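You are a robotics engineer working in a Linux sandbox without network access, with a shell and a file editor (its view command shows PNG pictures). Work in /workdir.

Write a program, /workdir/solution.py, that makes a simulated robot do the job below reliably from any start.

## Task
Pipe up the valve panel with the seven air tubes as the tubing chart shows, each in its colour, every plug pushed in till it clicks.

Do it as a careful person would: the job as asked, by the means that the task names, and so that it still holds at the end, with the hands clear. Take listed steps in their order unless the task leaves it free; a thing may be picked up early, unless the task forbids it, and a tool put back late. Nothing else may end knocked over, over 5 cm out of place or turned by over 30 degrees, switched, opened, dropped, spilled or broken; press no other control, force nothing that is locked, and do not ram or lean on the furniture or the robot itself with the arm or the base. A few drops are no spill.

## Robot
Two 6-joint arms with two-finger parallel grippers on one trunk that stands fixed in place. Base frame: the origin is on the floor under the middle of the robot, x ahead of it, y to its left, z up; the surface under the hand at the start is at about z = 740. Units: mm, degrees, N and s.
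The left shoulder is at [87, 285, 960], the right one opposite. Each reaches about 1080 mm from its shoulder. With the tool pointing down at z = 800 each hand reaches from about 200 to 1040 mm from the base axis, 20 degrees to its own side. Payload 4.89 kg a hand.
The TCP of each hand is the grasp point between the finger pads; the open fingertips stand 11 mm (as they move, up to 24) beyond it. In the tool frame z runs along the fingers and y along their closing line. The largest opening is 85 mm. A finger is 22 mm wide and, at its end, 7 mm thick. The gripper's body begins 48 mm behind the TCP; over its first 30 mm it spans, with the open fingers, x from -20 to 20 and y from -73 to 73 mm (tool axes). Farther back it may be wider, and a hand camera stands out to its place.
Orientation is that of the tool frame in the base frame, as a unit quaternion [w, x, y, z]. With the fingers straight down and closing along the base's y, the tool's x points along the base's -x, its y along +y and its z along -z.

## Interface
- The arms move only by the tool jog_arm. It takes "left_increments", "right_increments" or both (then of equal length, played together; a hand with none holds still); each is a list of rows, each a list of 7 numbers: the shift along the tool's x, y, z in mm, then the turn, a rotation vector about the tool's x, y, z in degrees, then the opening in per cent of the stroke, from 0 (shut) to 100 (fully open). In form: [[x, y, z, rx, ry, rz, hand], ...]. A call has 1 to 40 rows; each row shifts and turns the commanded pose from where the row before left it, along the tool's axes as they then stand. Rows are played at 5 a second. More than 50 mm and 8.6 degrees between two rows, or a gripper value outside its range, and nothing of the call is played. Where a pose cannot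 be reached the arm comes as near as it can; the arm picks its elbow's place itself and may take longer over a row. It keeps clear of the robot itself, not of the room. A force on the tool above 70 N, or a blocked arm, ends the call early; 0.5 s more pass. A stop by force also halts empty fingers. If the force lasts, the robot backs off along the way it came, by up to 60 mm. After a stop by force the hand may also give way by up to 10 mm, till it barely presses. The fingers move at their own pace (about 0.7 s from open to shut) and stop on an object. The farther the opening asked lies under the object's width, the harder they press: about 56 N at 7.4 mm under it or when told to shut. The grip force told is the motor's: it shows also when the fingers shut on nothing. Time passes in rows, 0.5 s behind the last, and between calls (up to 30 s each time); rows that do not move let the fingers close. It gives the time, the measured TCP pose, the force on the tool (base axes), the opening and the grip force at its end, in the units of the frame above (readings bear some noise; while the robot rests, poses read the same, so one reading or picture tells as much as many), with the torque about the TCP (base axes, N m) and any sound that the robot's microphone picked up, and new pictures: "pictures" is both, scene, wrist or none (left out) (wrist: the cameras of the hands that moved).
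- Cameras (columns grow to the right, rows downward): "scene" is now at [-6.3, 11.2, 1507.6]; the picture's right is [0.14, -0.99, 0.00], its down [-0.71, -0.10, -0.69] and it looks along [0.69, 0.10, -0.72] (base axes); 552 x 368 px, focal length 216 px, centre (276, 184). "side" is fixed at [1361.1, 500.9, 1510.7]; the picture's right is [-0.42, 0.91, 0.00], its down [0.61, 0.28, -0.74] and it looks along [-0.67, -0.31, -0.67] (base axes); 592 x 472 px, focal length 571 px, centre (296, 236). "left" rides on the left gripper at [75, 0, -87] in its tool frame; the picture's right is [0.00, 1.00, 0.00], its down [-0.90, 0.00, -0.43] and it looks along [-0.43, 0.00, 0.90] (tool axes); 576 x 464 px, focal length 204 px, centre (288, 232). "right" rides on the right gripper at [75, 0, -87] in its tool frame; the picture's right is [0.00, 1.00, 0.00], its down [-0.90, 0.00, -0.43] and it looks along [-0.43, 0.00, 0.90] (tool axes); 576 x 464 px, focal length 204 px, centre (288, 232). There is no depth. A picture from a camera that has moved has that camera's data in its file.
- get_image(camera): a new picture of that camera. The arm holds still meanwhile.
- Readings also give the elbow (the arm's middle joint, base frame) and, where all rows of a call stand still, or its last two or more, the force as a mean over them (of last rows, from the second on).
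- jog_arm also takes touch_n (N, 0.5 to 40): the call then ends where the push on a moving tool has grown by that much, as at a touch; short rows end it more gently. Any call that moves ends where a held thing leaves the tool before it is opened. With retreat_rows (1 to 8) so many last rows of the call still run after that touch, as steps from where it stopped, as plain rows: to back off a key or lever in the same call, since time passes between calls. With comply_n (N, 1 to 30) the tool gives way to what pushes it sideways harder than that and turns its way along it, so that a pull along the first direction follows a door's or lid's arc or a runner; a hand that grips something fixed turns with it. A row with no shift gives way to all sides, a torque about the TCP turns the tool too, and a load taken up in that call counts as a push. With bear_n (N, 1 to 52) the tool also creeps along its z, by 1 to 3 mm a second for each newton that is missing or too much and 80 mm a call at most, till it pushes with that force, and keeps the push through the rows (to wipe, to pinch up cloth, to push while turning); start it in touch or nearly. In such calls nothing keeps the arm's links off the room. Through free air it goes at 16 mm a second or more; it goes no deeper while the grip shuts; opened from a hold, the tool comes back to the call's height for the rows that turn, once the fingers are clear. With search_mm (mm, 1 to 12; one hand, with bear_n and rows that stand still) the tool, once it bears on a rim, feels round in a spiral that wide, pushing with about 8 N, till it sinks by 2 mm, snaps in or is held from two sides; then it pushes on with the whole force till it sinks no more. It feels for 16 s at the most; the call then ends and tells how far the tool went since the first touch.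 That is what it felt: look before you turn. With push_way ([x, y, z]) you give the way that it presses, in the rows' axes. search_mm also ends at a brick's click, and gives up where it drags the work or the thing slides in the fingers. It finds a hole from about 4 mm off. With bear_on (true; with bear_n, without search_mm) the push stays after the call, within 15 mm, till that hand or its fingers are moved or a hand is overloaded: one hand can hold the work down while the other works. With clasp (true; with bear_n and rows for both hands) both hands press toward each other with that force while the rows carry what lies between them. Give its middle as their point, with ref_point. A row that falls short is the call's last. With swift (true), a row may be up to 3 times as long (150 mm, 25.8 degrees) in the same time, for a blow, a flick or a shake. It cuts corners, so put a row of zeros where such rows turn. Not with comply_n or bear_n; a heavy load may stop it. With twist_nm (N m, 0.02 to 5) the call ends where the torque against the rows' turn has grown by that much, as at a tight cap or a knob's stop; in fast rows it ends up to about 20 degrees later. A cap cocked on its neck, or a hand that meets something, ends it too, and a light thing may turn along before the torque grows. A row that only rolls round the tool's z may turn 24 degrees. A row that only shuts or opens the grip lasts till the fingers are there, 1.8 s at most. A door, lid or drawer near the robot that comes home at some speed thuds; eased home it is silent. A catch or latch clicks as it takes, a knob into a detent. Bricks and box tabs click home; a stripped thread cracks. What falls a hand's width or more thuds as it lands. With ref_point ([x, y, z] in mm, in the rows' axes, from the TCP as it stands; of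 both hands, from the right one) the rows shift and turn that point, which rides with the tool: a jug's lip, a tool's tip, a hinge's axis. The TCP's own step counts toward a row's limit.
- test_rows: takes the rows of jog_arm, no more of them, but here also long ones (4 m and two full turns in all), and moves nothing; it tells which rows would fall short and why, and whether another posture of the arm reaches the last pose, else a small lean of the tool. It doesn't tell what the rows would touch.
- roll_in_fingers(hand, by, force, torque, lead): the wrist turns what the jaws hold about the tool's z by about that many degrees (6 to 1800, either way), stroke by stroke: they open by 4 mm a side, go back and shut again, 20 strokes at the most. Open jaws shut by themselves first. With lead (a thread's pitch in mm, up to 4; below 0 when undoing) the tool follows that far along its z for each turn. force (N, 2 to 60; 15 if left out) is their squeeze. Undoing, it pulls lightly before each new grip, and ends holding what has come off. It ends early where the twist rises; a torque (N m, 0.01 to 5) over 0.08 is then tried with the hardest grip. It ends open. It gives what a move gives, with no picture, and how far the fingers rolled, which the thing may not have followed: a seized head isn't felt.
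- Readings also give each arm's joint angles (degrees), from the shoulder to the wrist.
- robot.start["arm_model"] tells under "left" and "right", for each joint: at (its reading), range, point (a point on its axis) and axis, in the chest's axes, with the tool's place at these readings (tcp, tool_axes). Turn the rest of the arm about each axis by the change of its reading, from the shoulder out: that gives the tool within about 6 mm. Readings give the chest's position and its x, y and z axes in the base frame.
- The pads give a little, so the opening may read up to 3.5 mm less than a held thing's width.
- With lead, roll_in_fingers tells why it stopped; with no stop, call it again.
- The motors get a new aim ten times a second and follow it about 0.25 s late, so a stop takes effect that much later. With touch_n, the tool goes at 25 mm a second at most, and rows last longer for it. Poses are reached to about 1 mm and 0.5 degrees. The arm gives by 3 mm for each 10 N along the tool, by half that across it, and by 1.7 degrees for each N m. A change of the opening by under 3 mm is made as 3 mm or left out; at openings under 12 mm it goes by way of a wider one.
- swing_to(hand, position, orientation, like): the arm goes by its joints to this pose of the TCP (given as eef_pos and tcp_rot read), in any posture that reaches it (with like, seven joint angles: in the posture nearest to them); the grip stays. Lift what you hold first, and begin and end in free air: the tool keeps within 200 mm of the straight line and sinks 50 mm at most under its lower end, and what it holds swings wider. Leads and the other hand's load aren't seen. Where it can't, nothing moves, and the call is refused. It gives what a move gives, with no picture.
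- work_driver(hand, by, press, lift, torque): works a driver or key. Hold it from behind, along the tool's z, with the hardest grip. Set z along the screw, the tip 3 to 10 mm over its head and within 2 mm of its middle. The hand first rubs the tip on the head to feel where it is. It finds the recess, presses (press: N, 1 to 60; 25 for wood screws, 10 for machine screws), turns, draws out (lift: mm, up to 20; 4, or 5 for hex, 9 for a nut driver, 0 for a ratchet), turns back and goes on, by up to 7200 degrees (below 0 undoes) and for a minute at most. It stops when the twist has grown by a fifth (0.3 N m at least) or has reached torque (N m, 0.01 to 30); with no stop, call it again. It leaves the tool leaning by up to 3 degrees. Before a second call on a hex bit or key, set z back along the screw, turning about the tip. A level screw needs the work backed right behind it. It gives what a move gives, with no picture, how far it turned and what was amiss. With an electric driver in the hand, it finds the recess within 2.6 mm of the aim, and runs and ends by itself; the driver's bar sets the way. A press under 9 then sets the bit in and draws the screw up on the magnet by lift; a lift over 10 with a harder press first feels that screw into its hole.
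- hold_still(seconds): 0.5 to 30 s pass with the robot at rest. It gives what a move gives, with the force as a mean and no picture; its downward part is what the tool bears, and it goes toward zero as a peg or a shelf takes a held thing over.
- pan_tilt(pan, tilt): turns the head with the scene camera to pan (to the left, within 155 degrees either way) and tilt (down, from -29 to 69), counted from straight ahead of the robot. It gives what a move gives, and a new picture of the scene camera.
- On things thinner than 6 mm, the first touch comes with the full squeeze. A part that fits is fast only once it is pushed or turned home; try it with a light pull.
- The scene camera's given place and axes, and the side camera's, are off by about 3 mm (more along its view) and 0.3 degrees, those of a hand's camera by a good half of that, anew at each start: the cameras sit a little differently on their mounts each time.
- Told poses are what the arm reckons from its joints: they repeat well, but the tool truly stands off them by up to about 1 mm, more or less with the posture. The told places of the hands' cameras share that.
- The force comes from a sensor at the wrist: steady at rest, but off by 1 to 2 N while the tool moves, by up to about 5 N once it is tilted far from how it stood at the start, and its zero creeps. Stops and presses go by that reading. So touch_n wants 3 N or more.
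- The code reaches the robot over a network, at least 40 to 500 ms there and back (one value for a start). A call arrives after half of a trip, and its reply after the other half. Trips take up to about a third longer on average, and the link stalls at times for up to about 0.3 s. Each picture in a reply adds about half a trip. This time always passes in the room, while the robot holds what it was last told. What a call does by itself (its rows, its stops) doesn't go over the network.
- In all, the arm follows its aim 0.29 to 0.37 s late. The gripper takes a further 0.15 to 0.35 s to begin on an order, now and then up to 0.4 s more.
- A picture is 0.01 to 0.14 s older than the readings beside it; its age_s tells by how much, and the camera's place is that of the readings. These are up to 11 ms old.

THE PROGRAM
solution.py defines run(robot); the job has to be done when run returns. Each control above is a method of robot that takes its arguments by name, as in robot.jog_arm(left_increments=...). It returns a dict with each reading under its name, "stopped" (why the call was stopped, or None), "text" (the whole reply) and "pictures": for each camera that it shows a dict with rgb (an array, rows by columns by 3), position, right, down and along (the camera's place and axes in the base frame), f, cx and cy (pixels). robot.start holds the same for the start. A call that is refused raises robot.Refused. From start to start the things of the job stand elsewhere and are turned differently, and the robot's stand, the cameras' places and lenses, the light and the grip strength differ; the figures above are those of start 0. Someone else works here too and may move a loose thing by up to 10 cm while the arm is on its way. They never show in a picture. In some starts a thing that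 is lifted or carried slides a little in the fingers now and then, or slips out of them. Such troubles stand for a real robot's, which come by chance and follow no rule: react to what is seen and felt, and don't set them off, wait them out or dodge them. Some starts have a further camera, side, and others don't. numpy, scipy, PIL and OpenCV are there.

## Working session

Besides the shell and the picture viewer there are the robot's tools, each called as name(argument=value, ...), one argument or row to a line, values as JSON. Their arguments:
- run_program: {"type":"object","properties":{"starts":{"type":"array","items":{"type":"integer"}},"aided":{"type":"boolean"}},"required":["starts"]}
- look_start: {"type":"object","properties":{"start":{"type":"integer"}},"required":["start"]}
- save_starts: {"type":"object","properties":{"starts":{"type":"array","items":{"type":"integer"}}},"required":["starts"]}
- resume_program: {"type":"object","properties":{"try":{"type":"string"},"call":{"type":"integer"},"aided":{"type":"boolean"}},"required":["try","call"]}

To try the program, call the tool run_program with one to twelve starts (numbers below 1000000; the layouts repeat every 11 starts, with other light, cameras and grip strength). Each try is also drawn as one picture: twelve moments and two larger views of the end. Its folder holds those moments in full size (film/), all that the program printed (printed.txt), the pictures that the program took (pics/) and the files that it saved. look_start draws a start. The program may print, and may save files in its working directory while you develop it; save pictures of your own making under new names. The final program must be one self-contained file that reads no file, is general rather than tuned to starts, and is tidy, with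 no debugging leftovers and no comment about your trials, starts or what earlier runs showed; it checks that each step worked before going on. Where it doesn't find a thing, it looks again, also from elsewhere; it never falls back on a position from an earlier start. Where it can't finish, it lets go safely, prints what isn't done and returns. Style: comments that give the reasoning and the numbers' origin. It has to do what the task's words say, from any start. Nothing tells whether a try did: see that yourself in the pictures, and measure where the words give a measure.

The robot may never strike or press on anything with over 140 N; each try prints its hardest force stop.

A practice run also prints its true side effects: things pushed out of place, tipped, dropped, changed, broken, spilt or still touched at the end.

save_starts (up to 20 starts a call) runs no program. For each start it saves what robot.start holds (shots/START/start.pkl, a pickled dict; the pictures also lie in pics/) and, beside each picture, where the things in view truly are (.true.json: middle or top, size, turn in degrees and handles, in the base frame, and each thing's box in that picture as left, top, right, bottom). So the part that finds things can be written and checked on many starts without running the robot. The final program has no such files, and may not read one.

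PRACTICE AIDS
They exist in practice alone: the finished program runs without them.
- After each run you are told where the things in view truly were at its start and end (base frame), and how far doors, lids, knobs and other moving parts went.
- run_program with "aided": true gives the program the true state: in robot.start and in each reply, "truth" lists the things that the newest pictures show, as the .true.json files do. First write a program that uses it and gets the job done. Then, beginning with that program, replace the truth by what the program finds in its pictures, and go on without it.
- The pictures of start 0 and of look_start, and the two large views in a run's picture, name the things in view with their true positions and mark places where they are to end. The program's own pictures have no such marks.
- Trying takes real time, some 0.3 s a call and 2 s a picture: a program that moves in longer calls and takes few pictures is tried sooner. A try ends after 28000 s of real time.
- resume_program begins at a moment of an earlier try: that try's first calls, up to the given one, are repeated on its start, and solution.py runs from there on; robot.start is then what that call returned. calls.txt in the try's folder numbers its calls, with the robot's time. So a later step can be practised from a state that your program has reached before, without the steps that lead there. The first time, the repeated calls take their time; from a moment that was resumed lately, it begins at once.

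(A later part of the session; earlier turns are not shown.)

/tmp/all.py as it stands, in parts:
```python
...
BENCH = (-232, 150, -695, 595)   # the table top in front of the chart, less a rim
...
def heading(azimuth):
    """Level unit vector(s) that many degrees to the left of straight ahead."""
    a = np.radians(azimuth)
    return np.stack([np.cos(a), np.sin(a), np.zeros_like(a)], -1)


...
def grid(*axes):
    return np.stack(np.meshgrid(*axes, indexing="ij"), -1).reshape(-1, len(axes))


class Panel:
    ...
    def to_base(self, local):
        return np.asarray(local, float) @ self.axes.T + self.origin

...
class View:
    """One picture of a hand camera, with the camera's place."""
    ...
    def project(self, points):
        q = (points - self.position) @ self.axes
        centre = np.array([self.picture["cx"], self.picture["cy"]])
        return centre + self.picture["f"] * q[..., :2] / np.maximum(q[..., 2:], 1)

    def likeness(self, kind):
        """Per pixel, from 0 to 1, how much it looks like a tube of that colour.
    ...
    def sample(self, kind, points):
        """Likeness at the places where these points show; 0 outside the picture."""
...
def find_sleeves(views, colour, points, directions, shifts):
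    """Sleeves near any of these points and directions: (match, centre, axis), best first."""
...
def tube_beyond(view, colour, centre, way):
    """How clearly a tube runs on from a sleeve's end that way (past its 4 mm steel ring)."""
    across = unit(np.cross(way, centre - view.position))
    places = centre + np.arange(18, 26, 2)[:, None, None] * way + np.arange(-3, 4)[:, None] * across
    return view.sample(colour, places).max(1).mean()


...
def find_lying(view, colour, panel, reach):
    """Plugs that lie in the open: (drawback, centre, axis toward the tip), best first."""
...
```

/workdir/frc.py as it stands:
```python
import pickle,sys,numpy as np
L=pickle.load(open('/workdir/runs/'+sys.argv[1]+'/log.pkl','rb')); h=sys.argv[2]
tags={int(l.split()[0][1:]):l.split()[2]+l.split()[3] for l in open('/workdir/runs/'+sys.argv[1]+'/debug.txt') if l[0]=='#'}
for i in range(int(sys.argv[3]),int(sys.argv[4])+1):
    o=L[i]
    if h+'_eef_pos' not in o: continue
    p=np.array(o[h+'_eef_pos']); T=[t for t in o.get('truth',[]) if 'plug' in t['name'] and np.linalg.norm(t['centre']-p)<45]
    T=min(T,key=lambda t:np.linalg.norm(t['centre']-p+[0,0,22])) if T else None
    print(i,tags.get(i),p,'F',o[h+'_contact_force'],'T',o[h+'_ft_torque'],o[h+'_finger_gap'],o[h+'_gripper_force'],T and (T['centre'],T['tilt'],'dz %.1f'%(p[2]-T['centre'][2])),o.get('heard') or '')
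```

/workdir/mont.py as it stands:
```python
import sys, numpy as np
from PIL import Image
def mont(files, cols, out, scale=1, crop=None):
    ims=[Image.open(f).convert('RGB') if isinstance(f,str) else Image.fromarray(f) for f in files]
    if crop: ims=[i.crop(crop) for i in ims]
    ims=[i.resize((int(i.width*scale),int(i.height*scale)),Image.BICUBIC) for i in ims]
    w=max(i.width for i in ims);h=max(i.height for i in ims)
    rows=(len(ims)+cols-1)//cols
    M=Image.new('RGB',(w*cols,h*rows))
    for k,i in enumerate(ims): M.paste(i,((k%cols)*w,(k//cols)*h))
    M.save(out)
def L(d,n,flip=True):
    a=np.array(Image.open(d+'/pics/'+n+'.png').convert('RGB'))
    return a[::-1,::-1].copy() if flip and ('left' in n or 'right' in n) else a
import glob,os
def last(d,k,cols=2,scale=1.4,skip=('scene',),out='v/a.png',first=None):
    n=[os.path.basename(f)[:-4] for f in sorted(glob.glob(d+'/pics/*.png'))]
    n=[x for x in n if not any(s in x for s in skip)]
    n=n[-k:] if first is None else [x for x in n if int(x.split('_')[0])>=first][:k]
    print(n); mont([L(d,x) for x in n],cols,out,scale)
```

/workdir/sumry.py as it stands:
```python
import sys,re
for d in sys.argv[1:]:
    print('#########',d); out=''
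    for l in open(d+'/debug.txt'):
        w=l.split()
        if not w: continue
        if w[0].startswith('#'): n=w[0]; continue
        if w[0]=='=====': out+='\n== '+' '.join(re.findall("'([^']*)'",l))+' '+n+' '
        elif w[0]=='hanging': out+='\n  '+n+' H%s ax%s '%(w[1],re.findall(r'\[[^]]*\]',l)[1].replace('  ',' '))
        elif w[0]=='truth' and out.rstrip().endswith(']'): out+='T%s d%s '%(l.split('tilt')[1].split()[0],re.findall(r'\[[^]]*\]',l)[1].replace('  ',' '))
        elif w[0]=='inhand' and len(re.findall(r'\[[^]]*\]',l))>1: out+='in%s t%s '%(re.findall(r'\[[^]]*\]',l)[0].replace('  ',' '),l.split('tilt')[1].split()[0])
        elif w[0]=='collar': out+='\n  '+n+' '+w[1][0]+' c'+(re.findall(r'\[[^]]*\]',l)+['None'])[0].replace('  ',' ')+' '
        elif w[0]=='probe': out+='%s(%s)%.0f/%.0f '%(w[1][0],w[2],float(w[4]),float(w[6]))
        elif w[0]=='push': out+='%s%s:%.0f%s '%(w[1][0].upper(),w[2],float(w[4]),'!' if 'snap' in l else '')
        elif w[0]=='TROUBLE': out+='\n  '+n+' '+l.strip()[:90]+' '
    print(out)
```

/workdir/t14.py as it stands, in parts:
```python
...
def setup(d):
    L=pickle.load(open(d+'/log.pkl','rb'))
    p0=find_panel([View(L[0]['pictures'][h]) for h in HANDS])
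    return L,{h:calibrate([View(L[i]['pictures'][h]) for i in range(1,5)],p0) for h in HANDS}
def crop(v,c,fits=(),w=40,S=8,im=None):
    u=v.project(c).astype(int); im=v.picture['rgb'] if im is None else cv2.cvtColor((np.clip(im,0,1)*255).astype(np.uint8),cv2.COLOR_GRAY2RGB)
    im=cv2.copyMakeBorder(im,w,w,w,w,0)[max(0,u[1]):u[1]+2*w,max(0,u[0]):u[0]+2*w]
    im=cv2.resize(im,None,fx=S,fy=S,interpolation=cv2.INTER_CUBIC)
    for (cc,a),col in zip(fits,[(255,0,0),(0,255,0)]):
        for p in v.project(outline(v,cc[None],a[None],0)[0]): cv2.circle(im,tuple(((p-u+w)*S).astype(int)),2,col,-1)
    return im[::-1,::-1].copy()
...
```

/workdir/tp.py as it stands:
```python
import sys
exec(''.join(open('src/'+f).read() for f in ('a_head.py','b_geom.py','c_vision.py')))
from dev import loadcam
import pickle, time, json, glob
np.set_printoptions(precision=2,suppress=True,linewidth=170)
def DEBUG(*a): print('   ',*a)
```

```bash
cd /workdir; grep -B3 "passed its limit" runs/022_start5/debug.txt | grep -v TROUBLE | cut -c1-190; grep -h "passed its limit" runs/022_*/debug.txt | grep "^#" | awk '{print $3}' | sort | uniq -c
```

```text
      push left 43 depth 6.64 
#60 141.7 push:812 L [ 902.3 -128.4  823.5] err [0. 0. 0.] az -60 ln 46.4 F [2.3, -4.6, 51.8] gap 12.9 snap 
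      push left 52 depth 15.54 snap
#61 143.5 withdraw:835 L [ 902.  -127.8  817.9] err [-0.3  0.6 -5.6] az -61 ln 45.5 F [-1.2, -1.3, 3.6] gap 22.3  stopped in row 1 (left hand): the force on the tool passed its limit at 70 N
#61 143.5 withdraw:835 R [ 829.3 -224.3  828.6] err [ 0.7  0.1 -1.6] az 10 ln 37.1 F [1.0, 0.0, -1.0] gap 22.3  stopped in row 1 (left hand): the force on the tool passed its limit at 70 N (
--
      push left 43 depth 12.49 
#226 605.9 push:812 L [903.2  14.6 820.8] err [0. 0. 0.] az -60 ln 36.4 F [0.0, -3.4, 52.7] gap 12.9 snap 
      push left 52 depth 19.39 snap
#227 608.1 withdraw:835 L [902.6  17.5 801.6] err [ -0.6   2.9 -19.2] az -60 ln 35.1 F [-2.4, -1.2, 4.9] gap 22.3  stopped in row 1 (left hand): the force on the tool passed its limit at 197
#227 608.1 withdraw:835 R [826.9 -87.9 810. ] err [ -1.4  -1.  -20. ] az -3 ln 35.4 F [1.8, 0.1, -0.9] gap 22.3  stopped in row 1 (left hand): the force on the tool passed its limit at 197 N
--
      push right 43 depth 7.33 
#272 737.6 push:812 R [831.1 -53.3 825.5] err [0. 0. 0.] az -3 ln 38.8 F [2.8, 0.4, 51.0] gap 12.9 snap 
      push right 52 depth 17.03 snap
#273 739.6 withdraw:835 L [900.8  48.7 805.9] err [ -2.6   0.2 -19.2] az -61 ln 34.8 F [-1.8, -1.7, 1.9] gap 22.3  stopped in row 1 (right hand): the force on the tool passed its limit at 16
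#273 739.6 withdraw:835 R [830.  -52.4 819.1] err [-1.1  0.9 -6.4] az -3 ln 38.4 F [1.3, 0.6, -0.5] gap 18.9  stopped in row 1 (right hand): the force on the tool passed its limit at 160 N (
      1 push:826
      6 recover:881
     28 withdraw:835
```

```bash
cd /workdir && python sumry.py runs/022_start1 runs/022_start6 runs/022_start3 | sed 's/the force on the tool passed its limit//'
```

```text
######### runs/022_start1

== TEAL SHUT 3B #4 
  #14 H0.88 ax[ -1.8 -2.7 -57.2] T2 d[1.1 1.1 0.8] 
  #25 H0.96 ax[ -0.2 11.8 -56.1] T9 d[ 1.2 0.5 -1. ] 
  #32 l c[0. 0.2 0. ] in[-0.1 1.3 -1.3] t0 
  #32 r c[0.2 0.1 0. ] in[ 1.3 -0.4 1.5] t2 l(0)6/4 r(0)7/6 R34:13! L34:14! 
  #40 TROUBLE stopped in row 1 (left hand):  at 70 N (the  
== TEAL OPEN 3A #44 
  #55 H0.93 ax[ -0.7  5.1 -57.1] T3 d[ 0.8 0.1 -0.6] 
  #66 H0.95 ax[ -0.8 -11.4 -56.2] T9 d[ 0.8 -0. -1.1] 
  #73 l c[0.2 0.5 0. ] in[0.7 1.8 1.9] t1 
  #73 r c[0.1 0.1 0. ] in[0.4 0.2 1.5] t2 l(0)2/4 r(0)4/1 R34:10 R43:15! L34:11! 
== 2A BLACK OPEN #85 
  #96 H0.97 ax[ -2.2  4.2 -57.1] 
  #107 H0.95 ax[ -0.5 -12.1 -56. ] 
  #114 l c[-0.2 -0.  0. ] 
  #114 r c[0.4 0.1 0. ] l(0)5/3 r(0)9/4 R34:15! L34:10 L43:10 L52:16! 
  #124 TROUBLE stopped in row 1 (left hand):  at 76 N (the  
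== 2B BLACK SHUT #129 
  #135 TROUBLE stopped in row 1 (right hand): the held thing left the tool; the commanded pose is 
  #148 H0.9 ax[ -1.1 -2.2 -57.2] 
  #159 H0.96 ax[ 0.  12.5 -55.9] 
  #166 l c[0.2 0.1 0. ] 
  #166 r c[0.5 0.4 0. ] l(0)9/4 r(0)8/4 L34:14! R34:14! 
== RED SHUT 1B #177 
  #188 H0.99 ax[ -1.4 -2.4 -57.2] T2 d[0.2 1.4 1.3] 
  #199 H0.97 ax[ -0.1 12.2 -56. ] T9 d[ 0.9 0.5 -1. ] 
  #206 l c[ 0.2 -0.  0. ] in[-1.8 0.8 -1.1] t1 
  #206 r c[-0.8 0.2 0. ] in[ 1.1 -0.  1.4] t2 l(0)5/1 r(0)7/6 R34:13! L34:12 L43:12 L52:16! 
== RED OPEN 1A #220 
  #231 H0.97 ax[ -1.1  1. -57.3] T2 d[ 1.1 0.5 -1.3] 
  #242 H0.94 ax[ 1.3 -9.2 -56.5] T9 d[-0.2 1.4 -0.1] 
  #249 l c[0.2 0.1 0. ] in[-0.6 0.3 -0.3] t0 
  #249 r c[-0.7 -0.  0. ] in[1.4 0.2 0.9] t0 l(0)4/3 r(0)4/2 R34:13! L34:9 L43:14! 
== AIR OUT AIR IN #260 
  #272 H0.93 ax[ -0.9  2.9 -57.2] T2 d[ 0.7 -0.1 -0.9] 
  #283 H0.6 ax[ 2.4 -9.6 -56.4] T10 d[0.2 1.7 0.3] 
  #290 l cNone in[-1.8 1.1 -1.3] t0 
  #290 r c[-1. -0.1 0. ] in[ 1.1 -0.3 -0.3] t0 l(0)5/1 r(0)8/6 R34:14! L34:14! 
######### runs/022_start6

== TEAL SHUT 3B #4 
  #14 H0.56 ax[ 2.2 -17.8 -54.4] 
  #22 H0.68 ax[ 15.5 -5. -54.9] 
  #26 H0.91 ax[ -0.5 -0.1 -57.3] T2 d[ 0.6 0.2 -1.2] 
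  #37 H0.94 ax[ 0.1 16.5 -54.9] T16 d[-0.7 0.7 -0.8] 
  #44 l cNone in[-0.5 -0.5 0.4] t2 
  #44 r c[ 0.1 -0.  0. ] in[ 0.2 -0.2 1.1] t0 l(0)8/6 r(0)4/1 L34:14! R34:10 R43:15! 
  #53 TROUBLE stopped in row 1 (right hand):  at 70 N (the 
== TEAL OPEN 3A #58 
  #69 H0.88 ax[ -1.8  6.2 -56.9] 
  #80 H0.96 ax[ -0.1 -10.5 -56.3] 
  #87 l c[0.9 0.5 0. ] 
  #87 r c[ 0.3 -0.3 0. ] l(0)5/8 r(0)6/1 R34:12 R43:16! L34:12! 
== 2A BLACK OPEN #100 
  #111 H0.95 ax[ -1.9  5.6 -57. ] T2 d[-0.8 -0.7 -0.5] 
  #122 H0.97 ax[ -0.2 -9. -56.6] T9 d[ 0.6 0.1 -1.5] 
  #129 l c[-1.3 0.1 0. ] in[-0.8 -0.4 1.7] t1 
  #129 r c[0.2 0.3 0. ] in[-0.8 -0.5 -0.5] t4 l(0)3/5 r(0)6/4 R34:7 R43:18! L34:5 L43:11 L52:17! 
  #140 TROUBLE stopped in row 1 (left hand):  at 117 N (the 
== 2B BLACK SHUT #145 
  #157 H0.93 ax[ -0.7 -1.7 -57.3] 
  #168 H0.95 ax[ 0.7 13. -55.8] 
  #175 l c[-1.2 0.1 0. ] 
  #175 r c[0.1 0.1 0. ] l(0)7/6 r(0)6/7 L34:16! R34:13! 
== RED SHUT 1B #186 
  #197 H0.99 ax[ -1.4 -0.9 -57.3] T2 d[ 0.4 1.4 -0.4] 
  #208 H0.96 ax[ 0.1 14.4 -55.5] T10 d[-1.1 0.4 -0.2] 
  #215 l c[-0. -0.1 0. ] in[-2.4 0.4 0.3] t1 
  #215 r c[-0.4 -0.3 0. ] in[ 0.2 -0.3 -0. ] t3 l(0)8/6 r(0)6/4 L34:14! R34:14! 
== RED OPEN 1A #227 
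  #238 H0.99 ax[ -1.5  3.6 -57.2] T2 d[-0.1 1.7 -2. ] 
  #249 H0.96 ax[ 0.7 -9. -56.6] T9 d[-0.2 -0.4 -2. ] 
  #256 l c[0.2 0. 0. ] in[-0.9 0.4 1.6] t1 
  #256 r c[ 0. -0.3 0. ] in[1.3 0.4 1.7] t2 l(0)4/1 r(0)7/8 R34:14! L34:9 L43:14! 
  #265 TROUBLE stopped in row 1 (left hand):  at 70 N (the  
== AIR OUT AIR IN #270 
  #281 H0.95 ax[ 0.5  4.6 -57.1] T2 d[-1.1 0.9 -2.3] 
  #292 H0.83 ax[ 1.3 -10.1 -56.4] T10 d[ 0.  0.1 -1. ] 
  #299 l cNone in[ 0.4 -0.1 2.3] t1 
  #299 r c[0.3 0.1 0. ] in[-0.  0.1 2.1] t3 l(0)3/3 r(0)7/6 R34:13! L34:9 L43:14! 
######### runs/022_start3

== TEAL SHUT 3B #4 
  #14 H0.85 ax[ -0.5 -3.2 -57.2] T2 d[1.6 0.5 1.4] 
  #25 H0.96 ax[ -0.  9.1 -56.6] T8 d[0.6 0.4 0.1] 
  #32 l c[ 0.3 -0.6 0. ] in[-0.6 0.7 -0.7] t1 
  #32 r c[0.1 0.2 0. ] in[1.1 0.4 0.5] t0 l(0)8/7 r(0)8/4 R34:14! L34:14! 
== TEAL OPEN 3A #44 
  #55 H0.97 ax[ -1.5  2.9 -57.2] 
  #66 H0.94 ax[ 0. -10.5 -56.3] T11 d[0.8 1.1 0.4] 
  #73 l cNone in[-0.1 1.1 -0.1] t1 
  #73 r c[-0.2 0.1 0. ] l(0)3/1 l(6)13/14 l(-6)13/14 r(0)8/4 
  #82 TROUBLE the plug does not go into TEAL OPEN 
  #95 H0.94 ax[ 0.9 -12.7 -55.9] T12 d[0.8 0.7 1.1] 
  #102 l cNone in[-0.5 0.8 -1.5] t1 
  #102 r c[-0.3 0.2 0. ] l(0)4/0 r(0)8/4 R34:14! L34:13! 
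  #110 TROUBLE stopped in row 1 (left hand):  at 70 N (the  
== 2A BLACK OPEN #114 
  #125 H0.97 ax[ -0.7  0.2 -57.3] T3 d[ 0.7 0.1 -1.3] 
  #136 H0.92 ax[ 2.2 -10.6 -56.3] T10 d[ 1.1 0.6 -0.4] 
  #143 l c[-0.3 0.1 0. ] in[ 0.4 0.9 -0.3] t1 
  #143 r c[-0.1 -0.  0. ] in[ 0.3 -0.3 1. ] t2 l(0)4/4 r(0)3/1 r(6)4/5 R34:5 R43:7 R52:18! L34:9 L43:14! 
== 2B BLACK SHUT #160 
  #171 H0.97 ax[ -1.2 -0.5 -57.3] T1 d[1. 0.4 0.9] 
  #182 H0.96 ax[ 0.1  9.4 -56.5] T9 d[ 1.  0. -0.6] 
  #189 TROUBLE the plug slipped from the right hand 
  #200 H0.95 ax[ -0.7 10.2 -56.4] T10 d[ 1.6 -0. -0.6] 
  #207 TROUBLE stopped in row 5 (right hand): the held thing left the tool; the commanded pose is 
  #217 H0.95 ax[ -0.2  8.7 -56.6] T9 d[ 1.7 3.1 -3.1] 
  #224 l c[-0.5 0.2 0. ] in[-0.  0.6 -1.1] t1 
  #224 r c[0. 0.2 0. ] in[ 2.8 -0.3 3.4] t2 l(0)5/1 r(0)5/8 R34:11! L34:10 L43:16! 
== RED SHUT 1B #236 
  #247 H0.98 ax[ -0.8 -4.3 -57.1] 
  #258 H0.94 ax[ 0.4 10.3 -56.4] 
  #265 l c[-0.7 0.1 0. ] 
  #265 r c[-0.9 0.4 0. ] l(0)5/1 r(0)4/1 L34:14! R34:10 R43:15! 
  #274 TROUBLE stopped in row 1 (right hand):  at 70 N (the 
== RED OPEN 1A #278 
  #290 H0.97 ax[ -0.3  4.4 -57.1] T3 d[ 1.6 0.5 -0.9] 
  #301 H0.95 ax[ 0.2 -9.4 -56.5] T9 d[0.9 1. 0.4] 
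  #308 l c[-0.5 0.2 0. ] in[-0.4 0.2 -2.1] t0 
  #308 r c[-0.9 0.2 0. ] in[0.5 0.1 0.5] t2 l(0)9/5 r(0)8/4 L34:15! R34:14! 
== AIR OUT AIR IN #319 
  #330 H0.85 ax[ -0.5  3.3 -57.2] T2 d[ 1.1 0.1 -0.6] 
  #341 H0.73 ax[ 1.6 -10.4 -56.3] T9 d[1.1 0.4 0.5] 
  #348 l cNone in[0.9 0.7 1.3] t2 
  #348 r c[-1.3 0.  0. ] in[ 1.1 -0.6 0.7] t1 l(0)7/4 r(0)8/7 R34:14! L34:13! 
```

```bash
cd /workdir && python frc.py 022_start5 right 219 229 | cut -c1-170; python frc.py 022_start5 left 219 229 | cut -c1-170; python - <<'EOF'
import pickle
L=pickle.load(open('runs/022_start5/log.pkl','rb'))
print([l for l in L[226]['text'].split('\n') if not l.startswith(('chest','head','left_','right_'))])
EOF
grep -n "push:826" runs/022_*/debug.txt | cut -c1-200 | head -5
```

```text
219 holes:795L [829.6 -87.  853.5] F [0.7, 0.1, -1.1] T [-0.03, 0.03, 0.0] 12.9 51.7 None 
220 holes:797L [829.6 -87.  853.6] F [0.4, 0.2, -1.5] T [-0.05, -0.02, -0.02] 12.9 51.8 None 
221 holes:795R [829.8 -87.  850.2] F [1.3, 0.2, -1.3] T [-0.03, 0.07, -0.01] 12.9 52.2 None 
222 holes:797R [829.1 -86.6 836.9] F [0.8, -0.3, 0.1] T [-0.03, 0.08, 0.0] 12.9 52.1 None 
223 push:812R [828.3 -86.9 830. ] F [0.8, -0.2, 33.7] T [-0.15, -0.04, -0.06] 12.9 52.2 None snap
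224 push:812L [828.3 -86.7 829.9] F [3.4, -2.2, 31.5] T [-0.14, -0.12, -0.02] 12.9 51.4 None 
225 push:812L [828.4 -86.7 829.9] F [3.5, -1.9, 31.2] T [-0.17, -0.13, -0.05] 12.9 52.0 None 
226 push:812L [828.4 -86.7 829.9] F [4.4, -1.8, 30.4] T [-0.14, -0.14, -0.03] 12.9 51.5 None snap
227 withdraw:835R [826.9 -87.9 810. ] F [1.8, 0.1, -0.9] T [-0.02, 0.14, 0.01] 22.3 0.0 ([838.0, -121.0, 802.0], 1, 'dz 8.0') 
229 withdraw:835R [826.9 -87.6 809.8] F [1.6, 0.5, -1.0] T [-0.08, 0.11, -0.03] 22.3 0.1 ([838.0, -121.0, 802.0], 1, 'dz 7.8') 
219 holes:795L [903.8  13.9 847.7] F [-0.3, -0.7, 1.5] T [0.22, 0.01, 0.1] 12.9 51.9 None 
220 holes:797L [903.1  14.4 835.8] F [-0.7, -1.1, 2.7] T [0.19, -0.06, 0.1] 12.9 51.3 None 
221 holes:795R [903.2  14.4 835.8] F [-0.5, -1.0, 1.8] T [0.23, -0.01, 0.1] 12.9 51.6 None 
222 holes:797R [903.1  14.4 835.8] F [-0.6, -1.2, 1.4] T [0.28, -0.05, 0.12] 12.9 52.1 None 
223 push:812R [903.   14.4 835.8] F [1.4, -0.7, -0.8] T [0.26, -0.15, 0.13] 12.9 52.2 None snap
224 push:812L [902.8  14.3 830.1] F [-2.9, -2.3, 33.4] T [0.16, -0.07, 0.18] 12.9 51.6 None 
225 push:812L [902.7  14.5 827.7] F [-0.7, -2.2, 42.0] T [-0.06, -0.13, 0.13] 12.9 51.7 None 
226 push:812L [903.2  14.6 820.8] F [0.0, -3.4, 52.7] T [-0.08, 0.03, 0.15] 12.9 51.9 None snap
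227 withdraw:835R [902.6  17.5 801.6] F [-2.4, -1.2, 4.9] T [0.35, 0.0, 0.16] 22.3 0.0 None 
229 withdraw:835R [901.1  16.9 801.7] F [-4.6, -1.5, 3.9] T [0.2, -0.08, 0.12] 23.2 0.0 None 
['time: 605.9', "left joints allow a turn about the tool's z of: [130.0, -210.0]", 'heard: snap', 'stops so far: 1, the hardest at 70 N']
runs/022_start0/debug.txt:285:#175 439.5 push:826 L [771.7  46.2 803.8] err [ -3.5   1.3 -28.7] az -0 ln 37.4 F [-3.8, 0.6, 4.8] gap 21.6  
runs/022_start0/debug.txt:286:#176 441.2 push:826 L [777.1  44.6 829.2] err [ 1.9 -0.3 -3.3] az -0 ln 40.1 F [-0.2, 0.6, -1.0] gap 21.3  
runs/022_start0/debug.txt:297:#184 453.7 push:826 L [770.1  45.7 803. ] err [ -4.6   1.  -18.2] az -0 ln 43.8 F [-1.4, 1.7, 3.3] gap 21.3  stopped in row 1 (left hand): the force on the tool passed it
runs/022_start9/debug.txt:343:#212 558.8 push:826 L [904.5 163.9 822.3] err [ 1.5  0.8 -2.4] az -62 ln 37.0 F [0.4, 0.1, 0.5] gap 21.3  
```

```bash
cd /workdir && grep -B12 -A8 "123 mm" runs/022_start0/debug.txt | cut -c1-170; echo; grep -B16 -A6 "slipped from the left" runs/022_start9/debug.txt | cut -c1-170
```

```text
      lying blue 0.8 [725.3 242.4 746.5] -72.52 0.98 0.0 0.33 True 4.04
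      lying blue 0.59 [716.  272.6 746.5] 92.0 0.86 0.01 0.41 False 3.05
      lying blue 0.51 [715.6 262.5 746.5] -101.57 1.0 0.5 0.4 False 3.09
      lying blue 0.48 [686.9 349.2 746.5] 73.54 0.97 0.3 0.03 False 0.66
      lying blue 0.92 [651.8  84.5 748.3] -100.07 0.91 0.0 0.0 False 0.08
#49 128.8 pick:655 R [651.4  84.2 846.2] err [-0.4 -0.3  0.9] az 80 ln -0.0 F [-0.3, 0.0, 0.7] gap 22.4  
      lying blue 0.96 [652.   84.5 748.3] -99.3 0.84 0.0 0.0 False 0.04
#50 130.4 pick:666 R [651.9  84.6 783.9] err [-0.1  0.1  0.6] az 81 ln -0.0 F [-0.1, 0.1, 0.2] gap 22.4  
#51 132.8 pick:667 R [652.   84.7 765. ] err [-0.   0.2  3.7] az 81 ln -0.1 F [-0.6, 0.1, 0.5] gap 19.2  stopped in row 8 (right hand): TOUCH; the commanded pose now lies
#52 133.6 pick:668 R [651.9  84.7 765.1] err [-0.1  0.   0.1] az 81 ln -0.1 F [-0.3, -0.4, 0.4] gap 12.7  
#53 137.3 pick:674 R [ 668.   192.  1039.6] err [ -11.5  -60.3 -110.7] az 81 ln 0.4 F [-0.3, -0.3, -0.4] gap 12.7  
#54 138.2 pick:674 R [ 667.9  192.9 1042.7] err [ -11.6  -59.4 -107.6] az 81 ln 0.5 F [0.0, -0.1, -0.2] gap 12.7  
      TROUBLE a hand fell 123 mm short of its aim
#56 139.7 recover:894 L [687.9 504.5 989.2] err [ 0.1 -0.8  1.5] az -0 ln 5.0 F [-0.7, -0.2, 0.0] gap 40.0  
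#57 142.4 take_tube:725 R [ 603.3   26.5 1156.4] err [-0.6  0.  -0.6] az 60 ln -0.0 F [-0.2, 0.0, 0.0] gap 12.7  
#58 147.6 take_hanging:684 L [658.3 135.6 936.6] err [-0.2 -0.8 -0.4] az -112 ln 25.0 F [-1.5, 0.9, 0.3] gap 85.3  
#59 149.5 take_hanging:684 L [633.9 140.  937.1] err [-0.1 -0.2  0.1] az -86 ln 25.0 F [-1.0, 0.9, 0.4] gap 85.3  
#60 151.4 take_hanging:684 L [610.8 132.7 937.2] err [ 0.4 -0.3  0.2] az -60 ln 25.0 F [-0.6, 0.3, -0.3] gap 85.3  
      hanging 0.98 [636.4  76.4 853.4] [  2.3  -1.5 -57.2] discord 0.0
#62 153.2 take_hanging:700 L [611.7 118.3 870.8] err [-0.1 -0.2 -0.2] az -60 ln 44.3 F [-0.9, 0.9, 0.6] gap 45.1  
#63 154.6 take_hanging:701 L [631.9  84.1 870.9] err [ 0.1  0.2 -0.1] az -60 ln 44.5 F [-1.3, 1.1, 0.0] gap 45.1  

#204 535.4 holes:795 R [832.   61.3 850.4] err [ 1.  -1.   0.3] az -3 ln 35.0 F [2.3, 0.6, -0.8] gap 12.9  
#205 543.4 holes:797 R [829.6  63.2 835.5] err [0. 0. 0.] az -3 ln 35.8 F [3.2, -0.1, 0.4] gap 12.9  stopped in row 2 (right hand): it sank and bears again, or is held fr
      probe right 0 depth 7.62 sunk 8.1
#206 546.0 push:812 R [829.2  63.3 829.2] err [0. 0. 0.] az -4 ln 37.5 F [1.8, -0.8, 32.8] gap 12.9 snap 
      push right 34 depth 13.92 snap
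#207 548.7 push:812 L [902.3 163.4 831.2] err [0. 0. 0.] az -62 ln 35.7 F [0.2, -0.2, 32.4] gap 12.9  
      push left 34 depth 8.19 
#208 551.4 push:812 L [902.2 163.6 830.9] err [0. 0. 0.] az -62 ln 36.3 F [0.3, -0.4, 43.3] gap 12.9  
      push left 43 depth 8.49 
#209 553.9 push:812 L [903.  163.1 824.7] err [0. 0. 0.] az -62 ln 37.0 F [1.1, -0.8, 52.9] gap 12.9  
      push left 52 depth 14.69 
#210 555.4 push:822 L [904.2 163.8 822.5] err [  1.2   0.7 -10.2] az -62 ln 37.0 F [8.8, -1.9, 34.5] gap 12.9 snap 
#211 556.4 push:825 L [904.1 163.8 822.5] err [ 1.1  0.7 -2.2] az -62 ln 37.0 F [8.1, -2.0, 46.6] gap 12.9  
#212 558.8 push:826 L [904.5 163.9 822.3] err [ 1.5  0.8 -2.4] az -62 ln 37.0 F [0.4, 0.1, 0.5] gap 21.3  
#213 559.8 push:827 L [900.7 164.  803.1] err [ -2.3   0.9 -26.3] az -62 ln 37.0 F [5.9, 2.7, 5.2] gap 22.0  
#214 561.1 push:828 L [903.3 165.5 802.7] err [  0.3   2.4 -26.7] az -62 ln 37.0 F [16.1, 4.6, 4.0] gap 15.6  
      TROUBLE the plug slipped from the left hand
#216 562.7 recover:881 L [903.4 165.4 802.8] err [  0.4   2.3 -34.6] az -62 ln 37.0 F [18.0, 7.7, -8.8] gap 15.6  
#216 562.7 recover:881 R [829.6  63.2 829. ] err [ 0.4 -0.1 -8.2] az -4 ln 37.5 F [2.6, 0.3, 21.7] gap 12.9  
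#217 564.1 recover:881 L [903.5 165.4 802.9] err [  0.5   2.3 -42.5] az -62 ln 37.0 F [20.5, 7.8, -22.3] gap 15.6  
#217 564.1 recover:881 R [830.   63.4 828.9] err [  0.8   0.1 -16.3] az -4 ln 37.5 F [2.4, -1.1, 9.8] gap 12.9  
#218 565.5 recover:881 L [903.5 165.3 803. ] err [  0.5   2.2 -50.4] az -62 ln 37.0 F [23.0, 7.9, -35.0] gap 15.6  
#218 565.5 recover:881 R [830.3  63.4 829.1] err [  1.1   0.1 -24.1] az -4 ln 36.4 F [2.6, 0.3, -3.6] gap 12.9  
```

```bash
cd /workdir && python sumry.py runs/022_start5 | sed 's/the force on the tool passed its limit//' | head -14; awk '/===== black/{f=1} f' runs/022_start5/debug.txt | grep -v "hanging:\|take_t" | cut -c1-150 | head -60
```

```text
######### runs/022_start5

== TEAL SHUT 3B #4 
  #14 H0.75 ax[ 1.5 -12.2 -56. ] 
  #26 H0.81 ax[ 0.4 -0.3 -57.3] 
  #26 TROUBLE no hanging plug to be seen 
  #33 H0.89 ax[ 2.  3.5 -57.2] T2 d[ 0.7 -1.4 -1.1] 
  #44 H0.9 ax[ 0.3 17.3 -54.6] T17 d[ 1.8 1.6 -2.5] 
  #51 l c[0.7 0.1 0. ] in[0.4 0.5 0.7] t4 
  #51 r c[ 0.4 -0.3 0. ] in[1.9 0. 3.1] t1 l(0)4/3 r(0)6/6 R34:12! L34:6 L43:7 L52:16! 
  #61 TROUBLE stopped in row 1 (left hand):  at 70 N (the  
== TEAL OPEN 3A #65 
  #76 H0.87 ax[ -0.5  2. -57.3] 
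  #87 H0.94 ax[ 1.8 -8.6 -56.6] 
      ===== black [('AIR OUT', -85, 33), ('AIR IN', 0, 35)]
#279 756.0 choose:631 L [737.9 187.8 986.7] err [ 0.2  0.4 -0.4] az -0 ln 4.9 F [-0.3, 0.2, 0.1] gap 22.3  
#279 756.0 choose:631 R [ 737.4 -393.1  989.1] err [ 0.1 -0.2  1.4] az 0 ln 5.0 F [0.7, 1.0, -0.1] gap 22.3  
      lying black 0.95 [ 704.7 -133.   746.6] -87.07 0.88 0.4 0.0 False 0.05
      lying black 0.94 [722.1 183.8 746.6] 82.2 0.59 0.42 0.0 False 0.52
      lying black 0.47 [ 790.  -170.2  754.6] -80.87 1.0 0.89 0.11 True 4.06
      lying black 0.88 [ 704.3 -136.9  747.2] -84.79 0.66 0.4 0.0 False 0.39
      lying black 0.55 [ 788.4 -145.5  747.2] 82.31 1.0 0.92 0.26 True 4.62
      lying black 0.54 [799.7 -96.1 755.2] -131.6 0.99 0.95 0.37 True 5.16
      lying black 0.53 [ 798.4 -166.8  755.2] -135.2 0.88 0.87 0.31 True 5.01
      lying black 0.51 [ 702.3 -122.9  747.2] 103.21 1.0 0.13 0.0 False 0.49
      lying black 0.51 [788.5 -66.3 747.2] 90.52 0.89 0.63 0.14 True 3.85
      lying black 0.5 [ 893.7 -749.3  747.2] 178.8 0.94 0.6 0.2 False 1.4
#280 762.0 pick:655 L [ 704.7 -132.9  843.8] err [-0.   0.1  0.2] az 93 ln 0.0 F [-1.2, -0.2, 0.1] gap 22.3  
      TROUBLE the plug is not where it seemed to be
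#282 764.1 recover:894 L [ 704.7 -133.   987.5] err [-0.  -0.   0.4] az 93 ln 0.0 F [-1.6, 0.1, -0.4] gap 40.5  
#283 765.5 recover:894 R [ 737.1 -393.   989.2] err [-0.2 -0.   0.9] az 0 ln 5.0 F [0.8, 0.5, -0.2] gap 40.5  
#284 770.1 choose:631 L [738.5 187.4 986.7] err [ 0.8 -0.  -0.4] az -0 ln 5.0 F [-0.9, 0.2, -0.5] gap 40.5  
#284 770.1 choose:631 R [ 737.2 -392.7  988.4] err [-0.1  0.2  0.7] az 0 ln 5.0 F [1.0, 0.6, -0.1] gap 40.5  
      lying black 0.97 [722.1 183.8 746.6] 80.41 0.72 0.37 0.0 False 0.13
      lying black 0.46 [ 703.9 -122.9  746.6] 114.91 0.92 0.0 0.01 False 0.58
      lying black 0.87 [ 704.7 -136.9  747.2] -83.44 0.62 0.27 0.0 False 0.22
      lying black 0.53 [ 798.1 -166.7  755.2] -135.47 0.9 0.78 0.3 True 4.73
      lying black 0.52 [799.1 -96.3 755.2] -130.78 1.0 0.78 0.39 True 4.9
      lying black 0.49 [ 891.  -749.3  747.2] 178.2 0.95 0.39 0.16 False 1.13
#285 775.3 pick:655 L [722.  183.7 843.1] err [-0.1 -0.1 -0.5] az -100 ln 0.0 F [0.1, 0.3, -0.3] gap 21.6  
      TROUBLE the plug is not where it seemed to be
#287 777.5 recover:894 L [722.2 183.9 987. ] err [ 0.1  0.1 -0.1] az -100 ln 0.1 F [-0.1, 0.9, -0.9] gap 40.5  
#288 778.5 recover:894 R [ 737.2 -392.7  988.4] err [-0.1  0.1  0.4] az 0 ln 5.0 F [0.9, 0.5, -0.2] gap 40.5  
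#289 783.3 choose:631 L [737.8 187.2 986.8] err [ 0.1 -0.2 -0.3] az -0 ln 5.0 F [-0.4, -0.8, -0.7] gap 40.5  
#289 783.3 choose:631 R [ 737.2 -392.7  988.4] err [-0.1  0.2  0.7] az 0 ln 5.0 F [0.8, 0.6, -0.2] gap 40.5  
      lying black 0.97 [722.1 184.  746.6] 81.06 0.63 0.37 0.0 False 0.31
      lying black 0.92 [ 704.9 -132.9  746.6] -82.89 1.0 0.31 0.0 False 0.08
      lying black 0.56 [ 790.  -100.1  754.6] -81.09 1.0 0.89 0.08 True 3.84
      lying black 0.5 [ 789.8 -169.4  754.6] -80.66 1.0 0.8 0.04 True 3.59
      lying black 0.87 [ 704.6 -136.8  747.2] -82.89 0.65 0.29 0.0 False 0.21
      lying black 0.55 [ 798.5 -166.2  755.2] 47.03 0.94 0.71 0.31 True 4.53
      lying black 0.51 [ 793.7 -102.9  755.2] -133.83 0.99 0.67 0.36 True 4.58
#290 785.5 choose:631 L [736.9  37.5 986.6] err [-0.4  0.1 -0.5] az -20 ln -0.0 F [-0.5, -0.1, -0.5] gap 40.5  
#290 785.5 choose:631 R [ 737.  -242.4  987.5] err [-0.1  0.5 -0.2] az 20 ln 0.0 F [0.6, 0.1, 0.2] gap 40.5  
      lying black 0.96 [722.5 183.6 746.6] 80.7 0.82 0.38 0.0 False 0.04
      lying black 0.52 [719.2 170.4 746.6] -114.39 1.0 0.02 0.0 False 0.48
      lying black 0.87 [ 704.8 -136.4  747.2] -87.1 0.52 0.2 0.0 False 0.29
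#291 788.8 choose:631 L [838.2 327.4 986.7] err [ 0.1  0.2 -0.4] az -30 ln 0.0 F [-0.1, -1.2, -0.8] gap 40.5  
#291 788.8 choose:631 R [ 837.6 -523.   987.1] err [ 0.1 -0.3 -0.6] az 30 ln -0.1 F [0.6, 0.4, -0.4] gap 40.5  
      lying black 0.76 [ 705.  -136.8  747.2] -86.21 0.75 0.35 0.0 False 0.26
      lying black 0.64 [ 992.8 -751.4  747.2] -2.35 0.85 0.0 0.04 False 0.54
#292 793.7 pick:655 L [722.6 183.2 842.8] err [ 0.1 -0.4 -0.8] az -99 ln -0.1 F [-0.4, 0.1, 0.1] gap 21.2  
      TROUBLE the plug is not where it seemed to be
#294 795.9 recover:894 L [722.6 183.7 987.1] err [ 0.1  0.3 -0. ] az -99 ln -0.1 F [-0.3, -0.6, -0.9] gap 40.5  
#295 796.9 recover:894 R [ 837.6 -522.9  987.2] err [ 0.1 -0.1 -0.5] az 30 ln -0.1 F [0.7, 0.4, 0.1] gap 40.5  
#296 801.7 choose:631 L [737.9 187.2 987.2] err [ 0.2 -0.2  0.1] az -0 ln 5.0 F [-0.2, 0.0, -0.6] gap 40.5  
#296 801.7 choose:631 R [ 737.  -392.9  987.7] err [-0.3 -0.   0. ] az 0 ln 5.0 F [0.7, 0.3, 0.2] gap 40.5  
      lying black 0.97 [722.2 184.  746.6] 79.84 0.65 0.33 0.0 False 0.19
      lying black 0.93 [ 704.6 -133.1  746.6] -89.35 1.0 0.3 0.0 False 0.07
      lying black 0.65 [ 785.  -132.5  754.6] -89.43 1.0 0.8 0.12 True 3.75
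      lying black 0.63 [ 788.4 -141.6  746.6] -90.13 1.0 0.79 0.09 True 3.62
      lying black 0.61 [785.7 -56.6 754.6] 95.13 1.0 0.97 0.3 True 4.82
      lying black 0.59 [ 788.3 -202.4  746.6] -88.22 0.85 0.83 0.3 True 4.87
      lying black 0.58 [785.7 -70.1 754.6] 87.42 1.0 0.94 0.12 True 4.09
```

```bash
cd /workdir && cat > t21.py <<'EOF'
from t14 import *
L,C=setup('runs/022_start5'); panel,mount=C['left']
ims=[]
for k,c in ((280,[704.7,-133,746.6]),(285,[722.1,183.8,746.6])):
    v=View(L[k]['pictures']['left'],mount); c=np.array(c)
    ims+=[v.picture['rgb'][::-1,::-1].copy(),crop(v,c,[],w=48,S=5),crop(v,c,[],w=48,S=5,im=v.likeness('black'))]
mont(ims,3,'v/a.png')
EOF
python t21.py; tail -14 runs/022_start5/debug.txt | cut -c1-190
```

```text
      push left 34 depth 10.49 
#333 895.7 push:812 L [860.4  66.2 822.3] err [0. 0. 0.] az -86 ln 34.3 F [0.8, -2.0, 42.7] gap 12.9 snap 
      push left 43 depth 16.39 snap
#334 898.2 withdraw:835 L [859.   65.9 802. ] err [ -1.4  -0.3 -20.3] az -86 ln 34.3 F [2.1, -3.8, 8.7] gap 22.3  
#334 898.2 withdraw:835 R [828.1 -19.  800.1] err [ -0.9  -0.7 -20.4] az 1 ln 36.5 F [1.7, 0.0, -0.5] gap 22.3  
#335 899.2 withdraw:835 L [859.   65.9 802. ] err [ -1.4  -0.3 -20.3] az -86 ln 34.3 F [2.5, -3.5, 8.5] gap 22.3  
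#335 899.2 withdraw:835 R [829.1 -18.  820.6] err [0.1 0.3 0.1] az 0 ln 37.7 F [1.7, 0.4, -1.5] gap 22.3  
#336 900.4 withdraw:842 L [858.9  67.  803. ] err [   5.9 -111.5 -184.1] az -86 ln 33.3 F [2.3, -2.1, 6.7] gap 22.3  stopped in row 3 (left hand): TOUCH; the commanded pose now lies on the r
#336 900.4 withdraw:842 R [828.  -18.3 823.5] err [ 128.2    1.  -164.2] az 1 ln 37.6 F [1.1, 0.9, -0.4] gap 22.3  stopped in row 3 (left hand): TOUCH; the commanded pose now lies on the row
#337 902.1 withdraw:842 L [857.2  74.2 811.8] err [   4.2 -104.3 -175.3] az -86 ln 33.4 F [0.1, -2.6, 4.7] gap 22.3  stopped in row 5 (left hand): TOUCH; the commanded pose now lies on the r
#337 902.1 withdraw:842 R [820.1 -18.  833.9] err [ 120.3    1.3 -153.8] az 1 ln 37.9 F [1.6, 0.1, -0.8] gap 22.3  stopped in row 5 (left hand): TOUCH; the commanded pose now lies on the row
#338 903.3 withdraw:842 L [857.   74.1 812.3] err [   4.  -104.4 -174.8] az -86 ln 33.3 F [1.7, -1.8, 3.1] gap 22.3  stopped in row 3 (left hand): TOUCH; the commanded pose now lies on the r
#338 903.3 withdraw:842 R [818.2 -18.4 836.1] err [ 118.4    0.9 -151.6] az 1 ln 37.9 F [1.7, 0.4, -0.6] gap 22.3  stopped in row 3 (left hand): TOUCH; the commanded pose now lies on the row
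      TROUBLE a hand is caught on a tube
```

View /workdir/v/a.png

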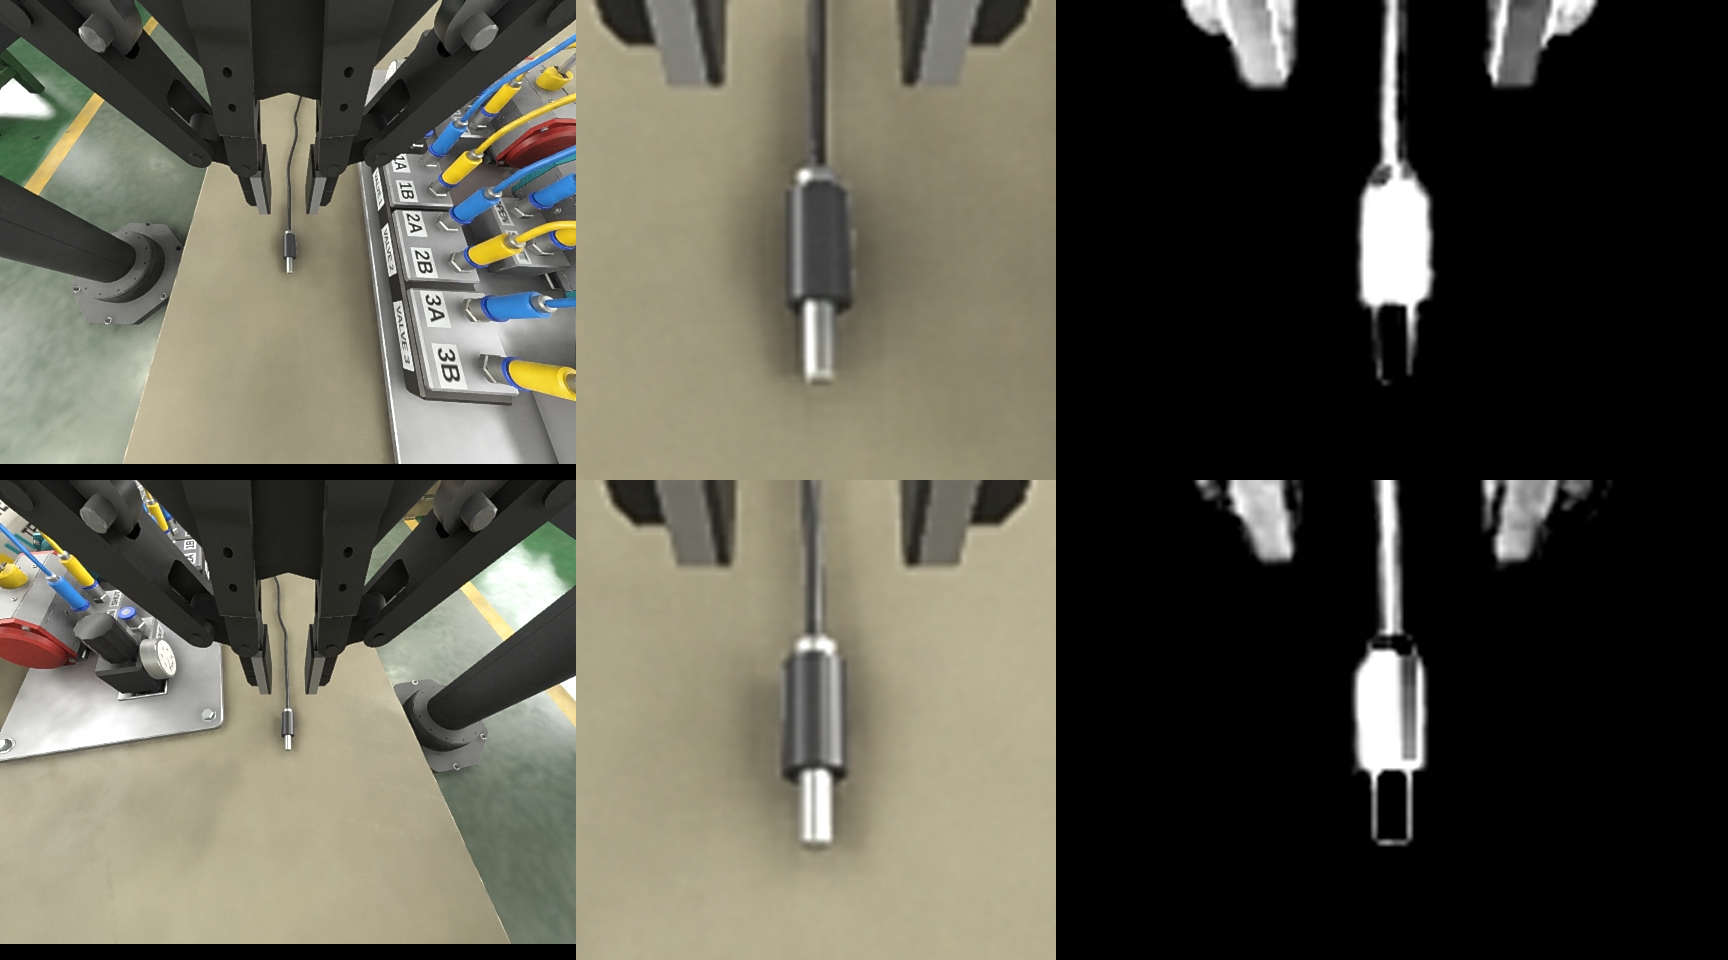

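```bash
cd /workdir && cat > t21.py <<'EOF'
from t14 import *
L,C=setup('runs/022_start5'); panel,mount=C['left']
for k,c in ((280,[704.7,-133,746.6]),(285,[722.1,183.8,746.6])):
    v=View(L[k]['pictures']['left'],mount); c=np.array(c)
    pts=c+grid(np.arange(-30,31,3),np.arange(-30,31,3),[0])
    for m,c,a in find_sleeves([v],'black',pts,heading(np.arange(0,180,15)),[X,Y]):
        beside = grid(np.arange(-12, 13, 3), np.r_[-19:-10:2, 11:20:2]) @ [a, np.cross(Z, a)] + c
        print(m,c,[tube_beyond(v,'black',c,w) for w in (a,-a)],[np.mean(v.sample(k,beside-3*Z)>.5) for k in ('blue','yellow','black')])
    points = panel.to_base(grid(np.arange(*BENCH[:2], 3), np.arange(*BENCH[2:], 3), [0]))
    print(find_lying(v,'black',panel,220), v.position, v.project(c))
EOF
python t21.py
```

```text
0.9438453659974511 [ 704.84 -135.58  746.6 ] [np.float64(0.9680235987984134), np.float64(0.31582287779640195)] [np.float64(0.0), np.float64(0.0), np.float64(0.0)]
[] [ 707.47 -208.02  932.08] [287.17 216.91]
0.3454931756460631 [727.74 182.8  746.6 ] [np.float64(0.0), np.float64(0.7266615906077107)] [np.float64(0.0), np.float64(0.0), np.float64(0.1)]
[] [734.49 257.67 931.28] [294.14 219.63]
```

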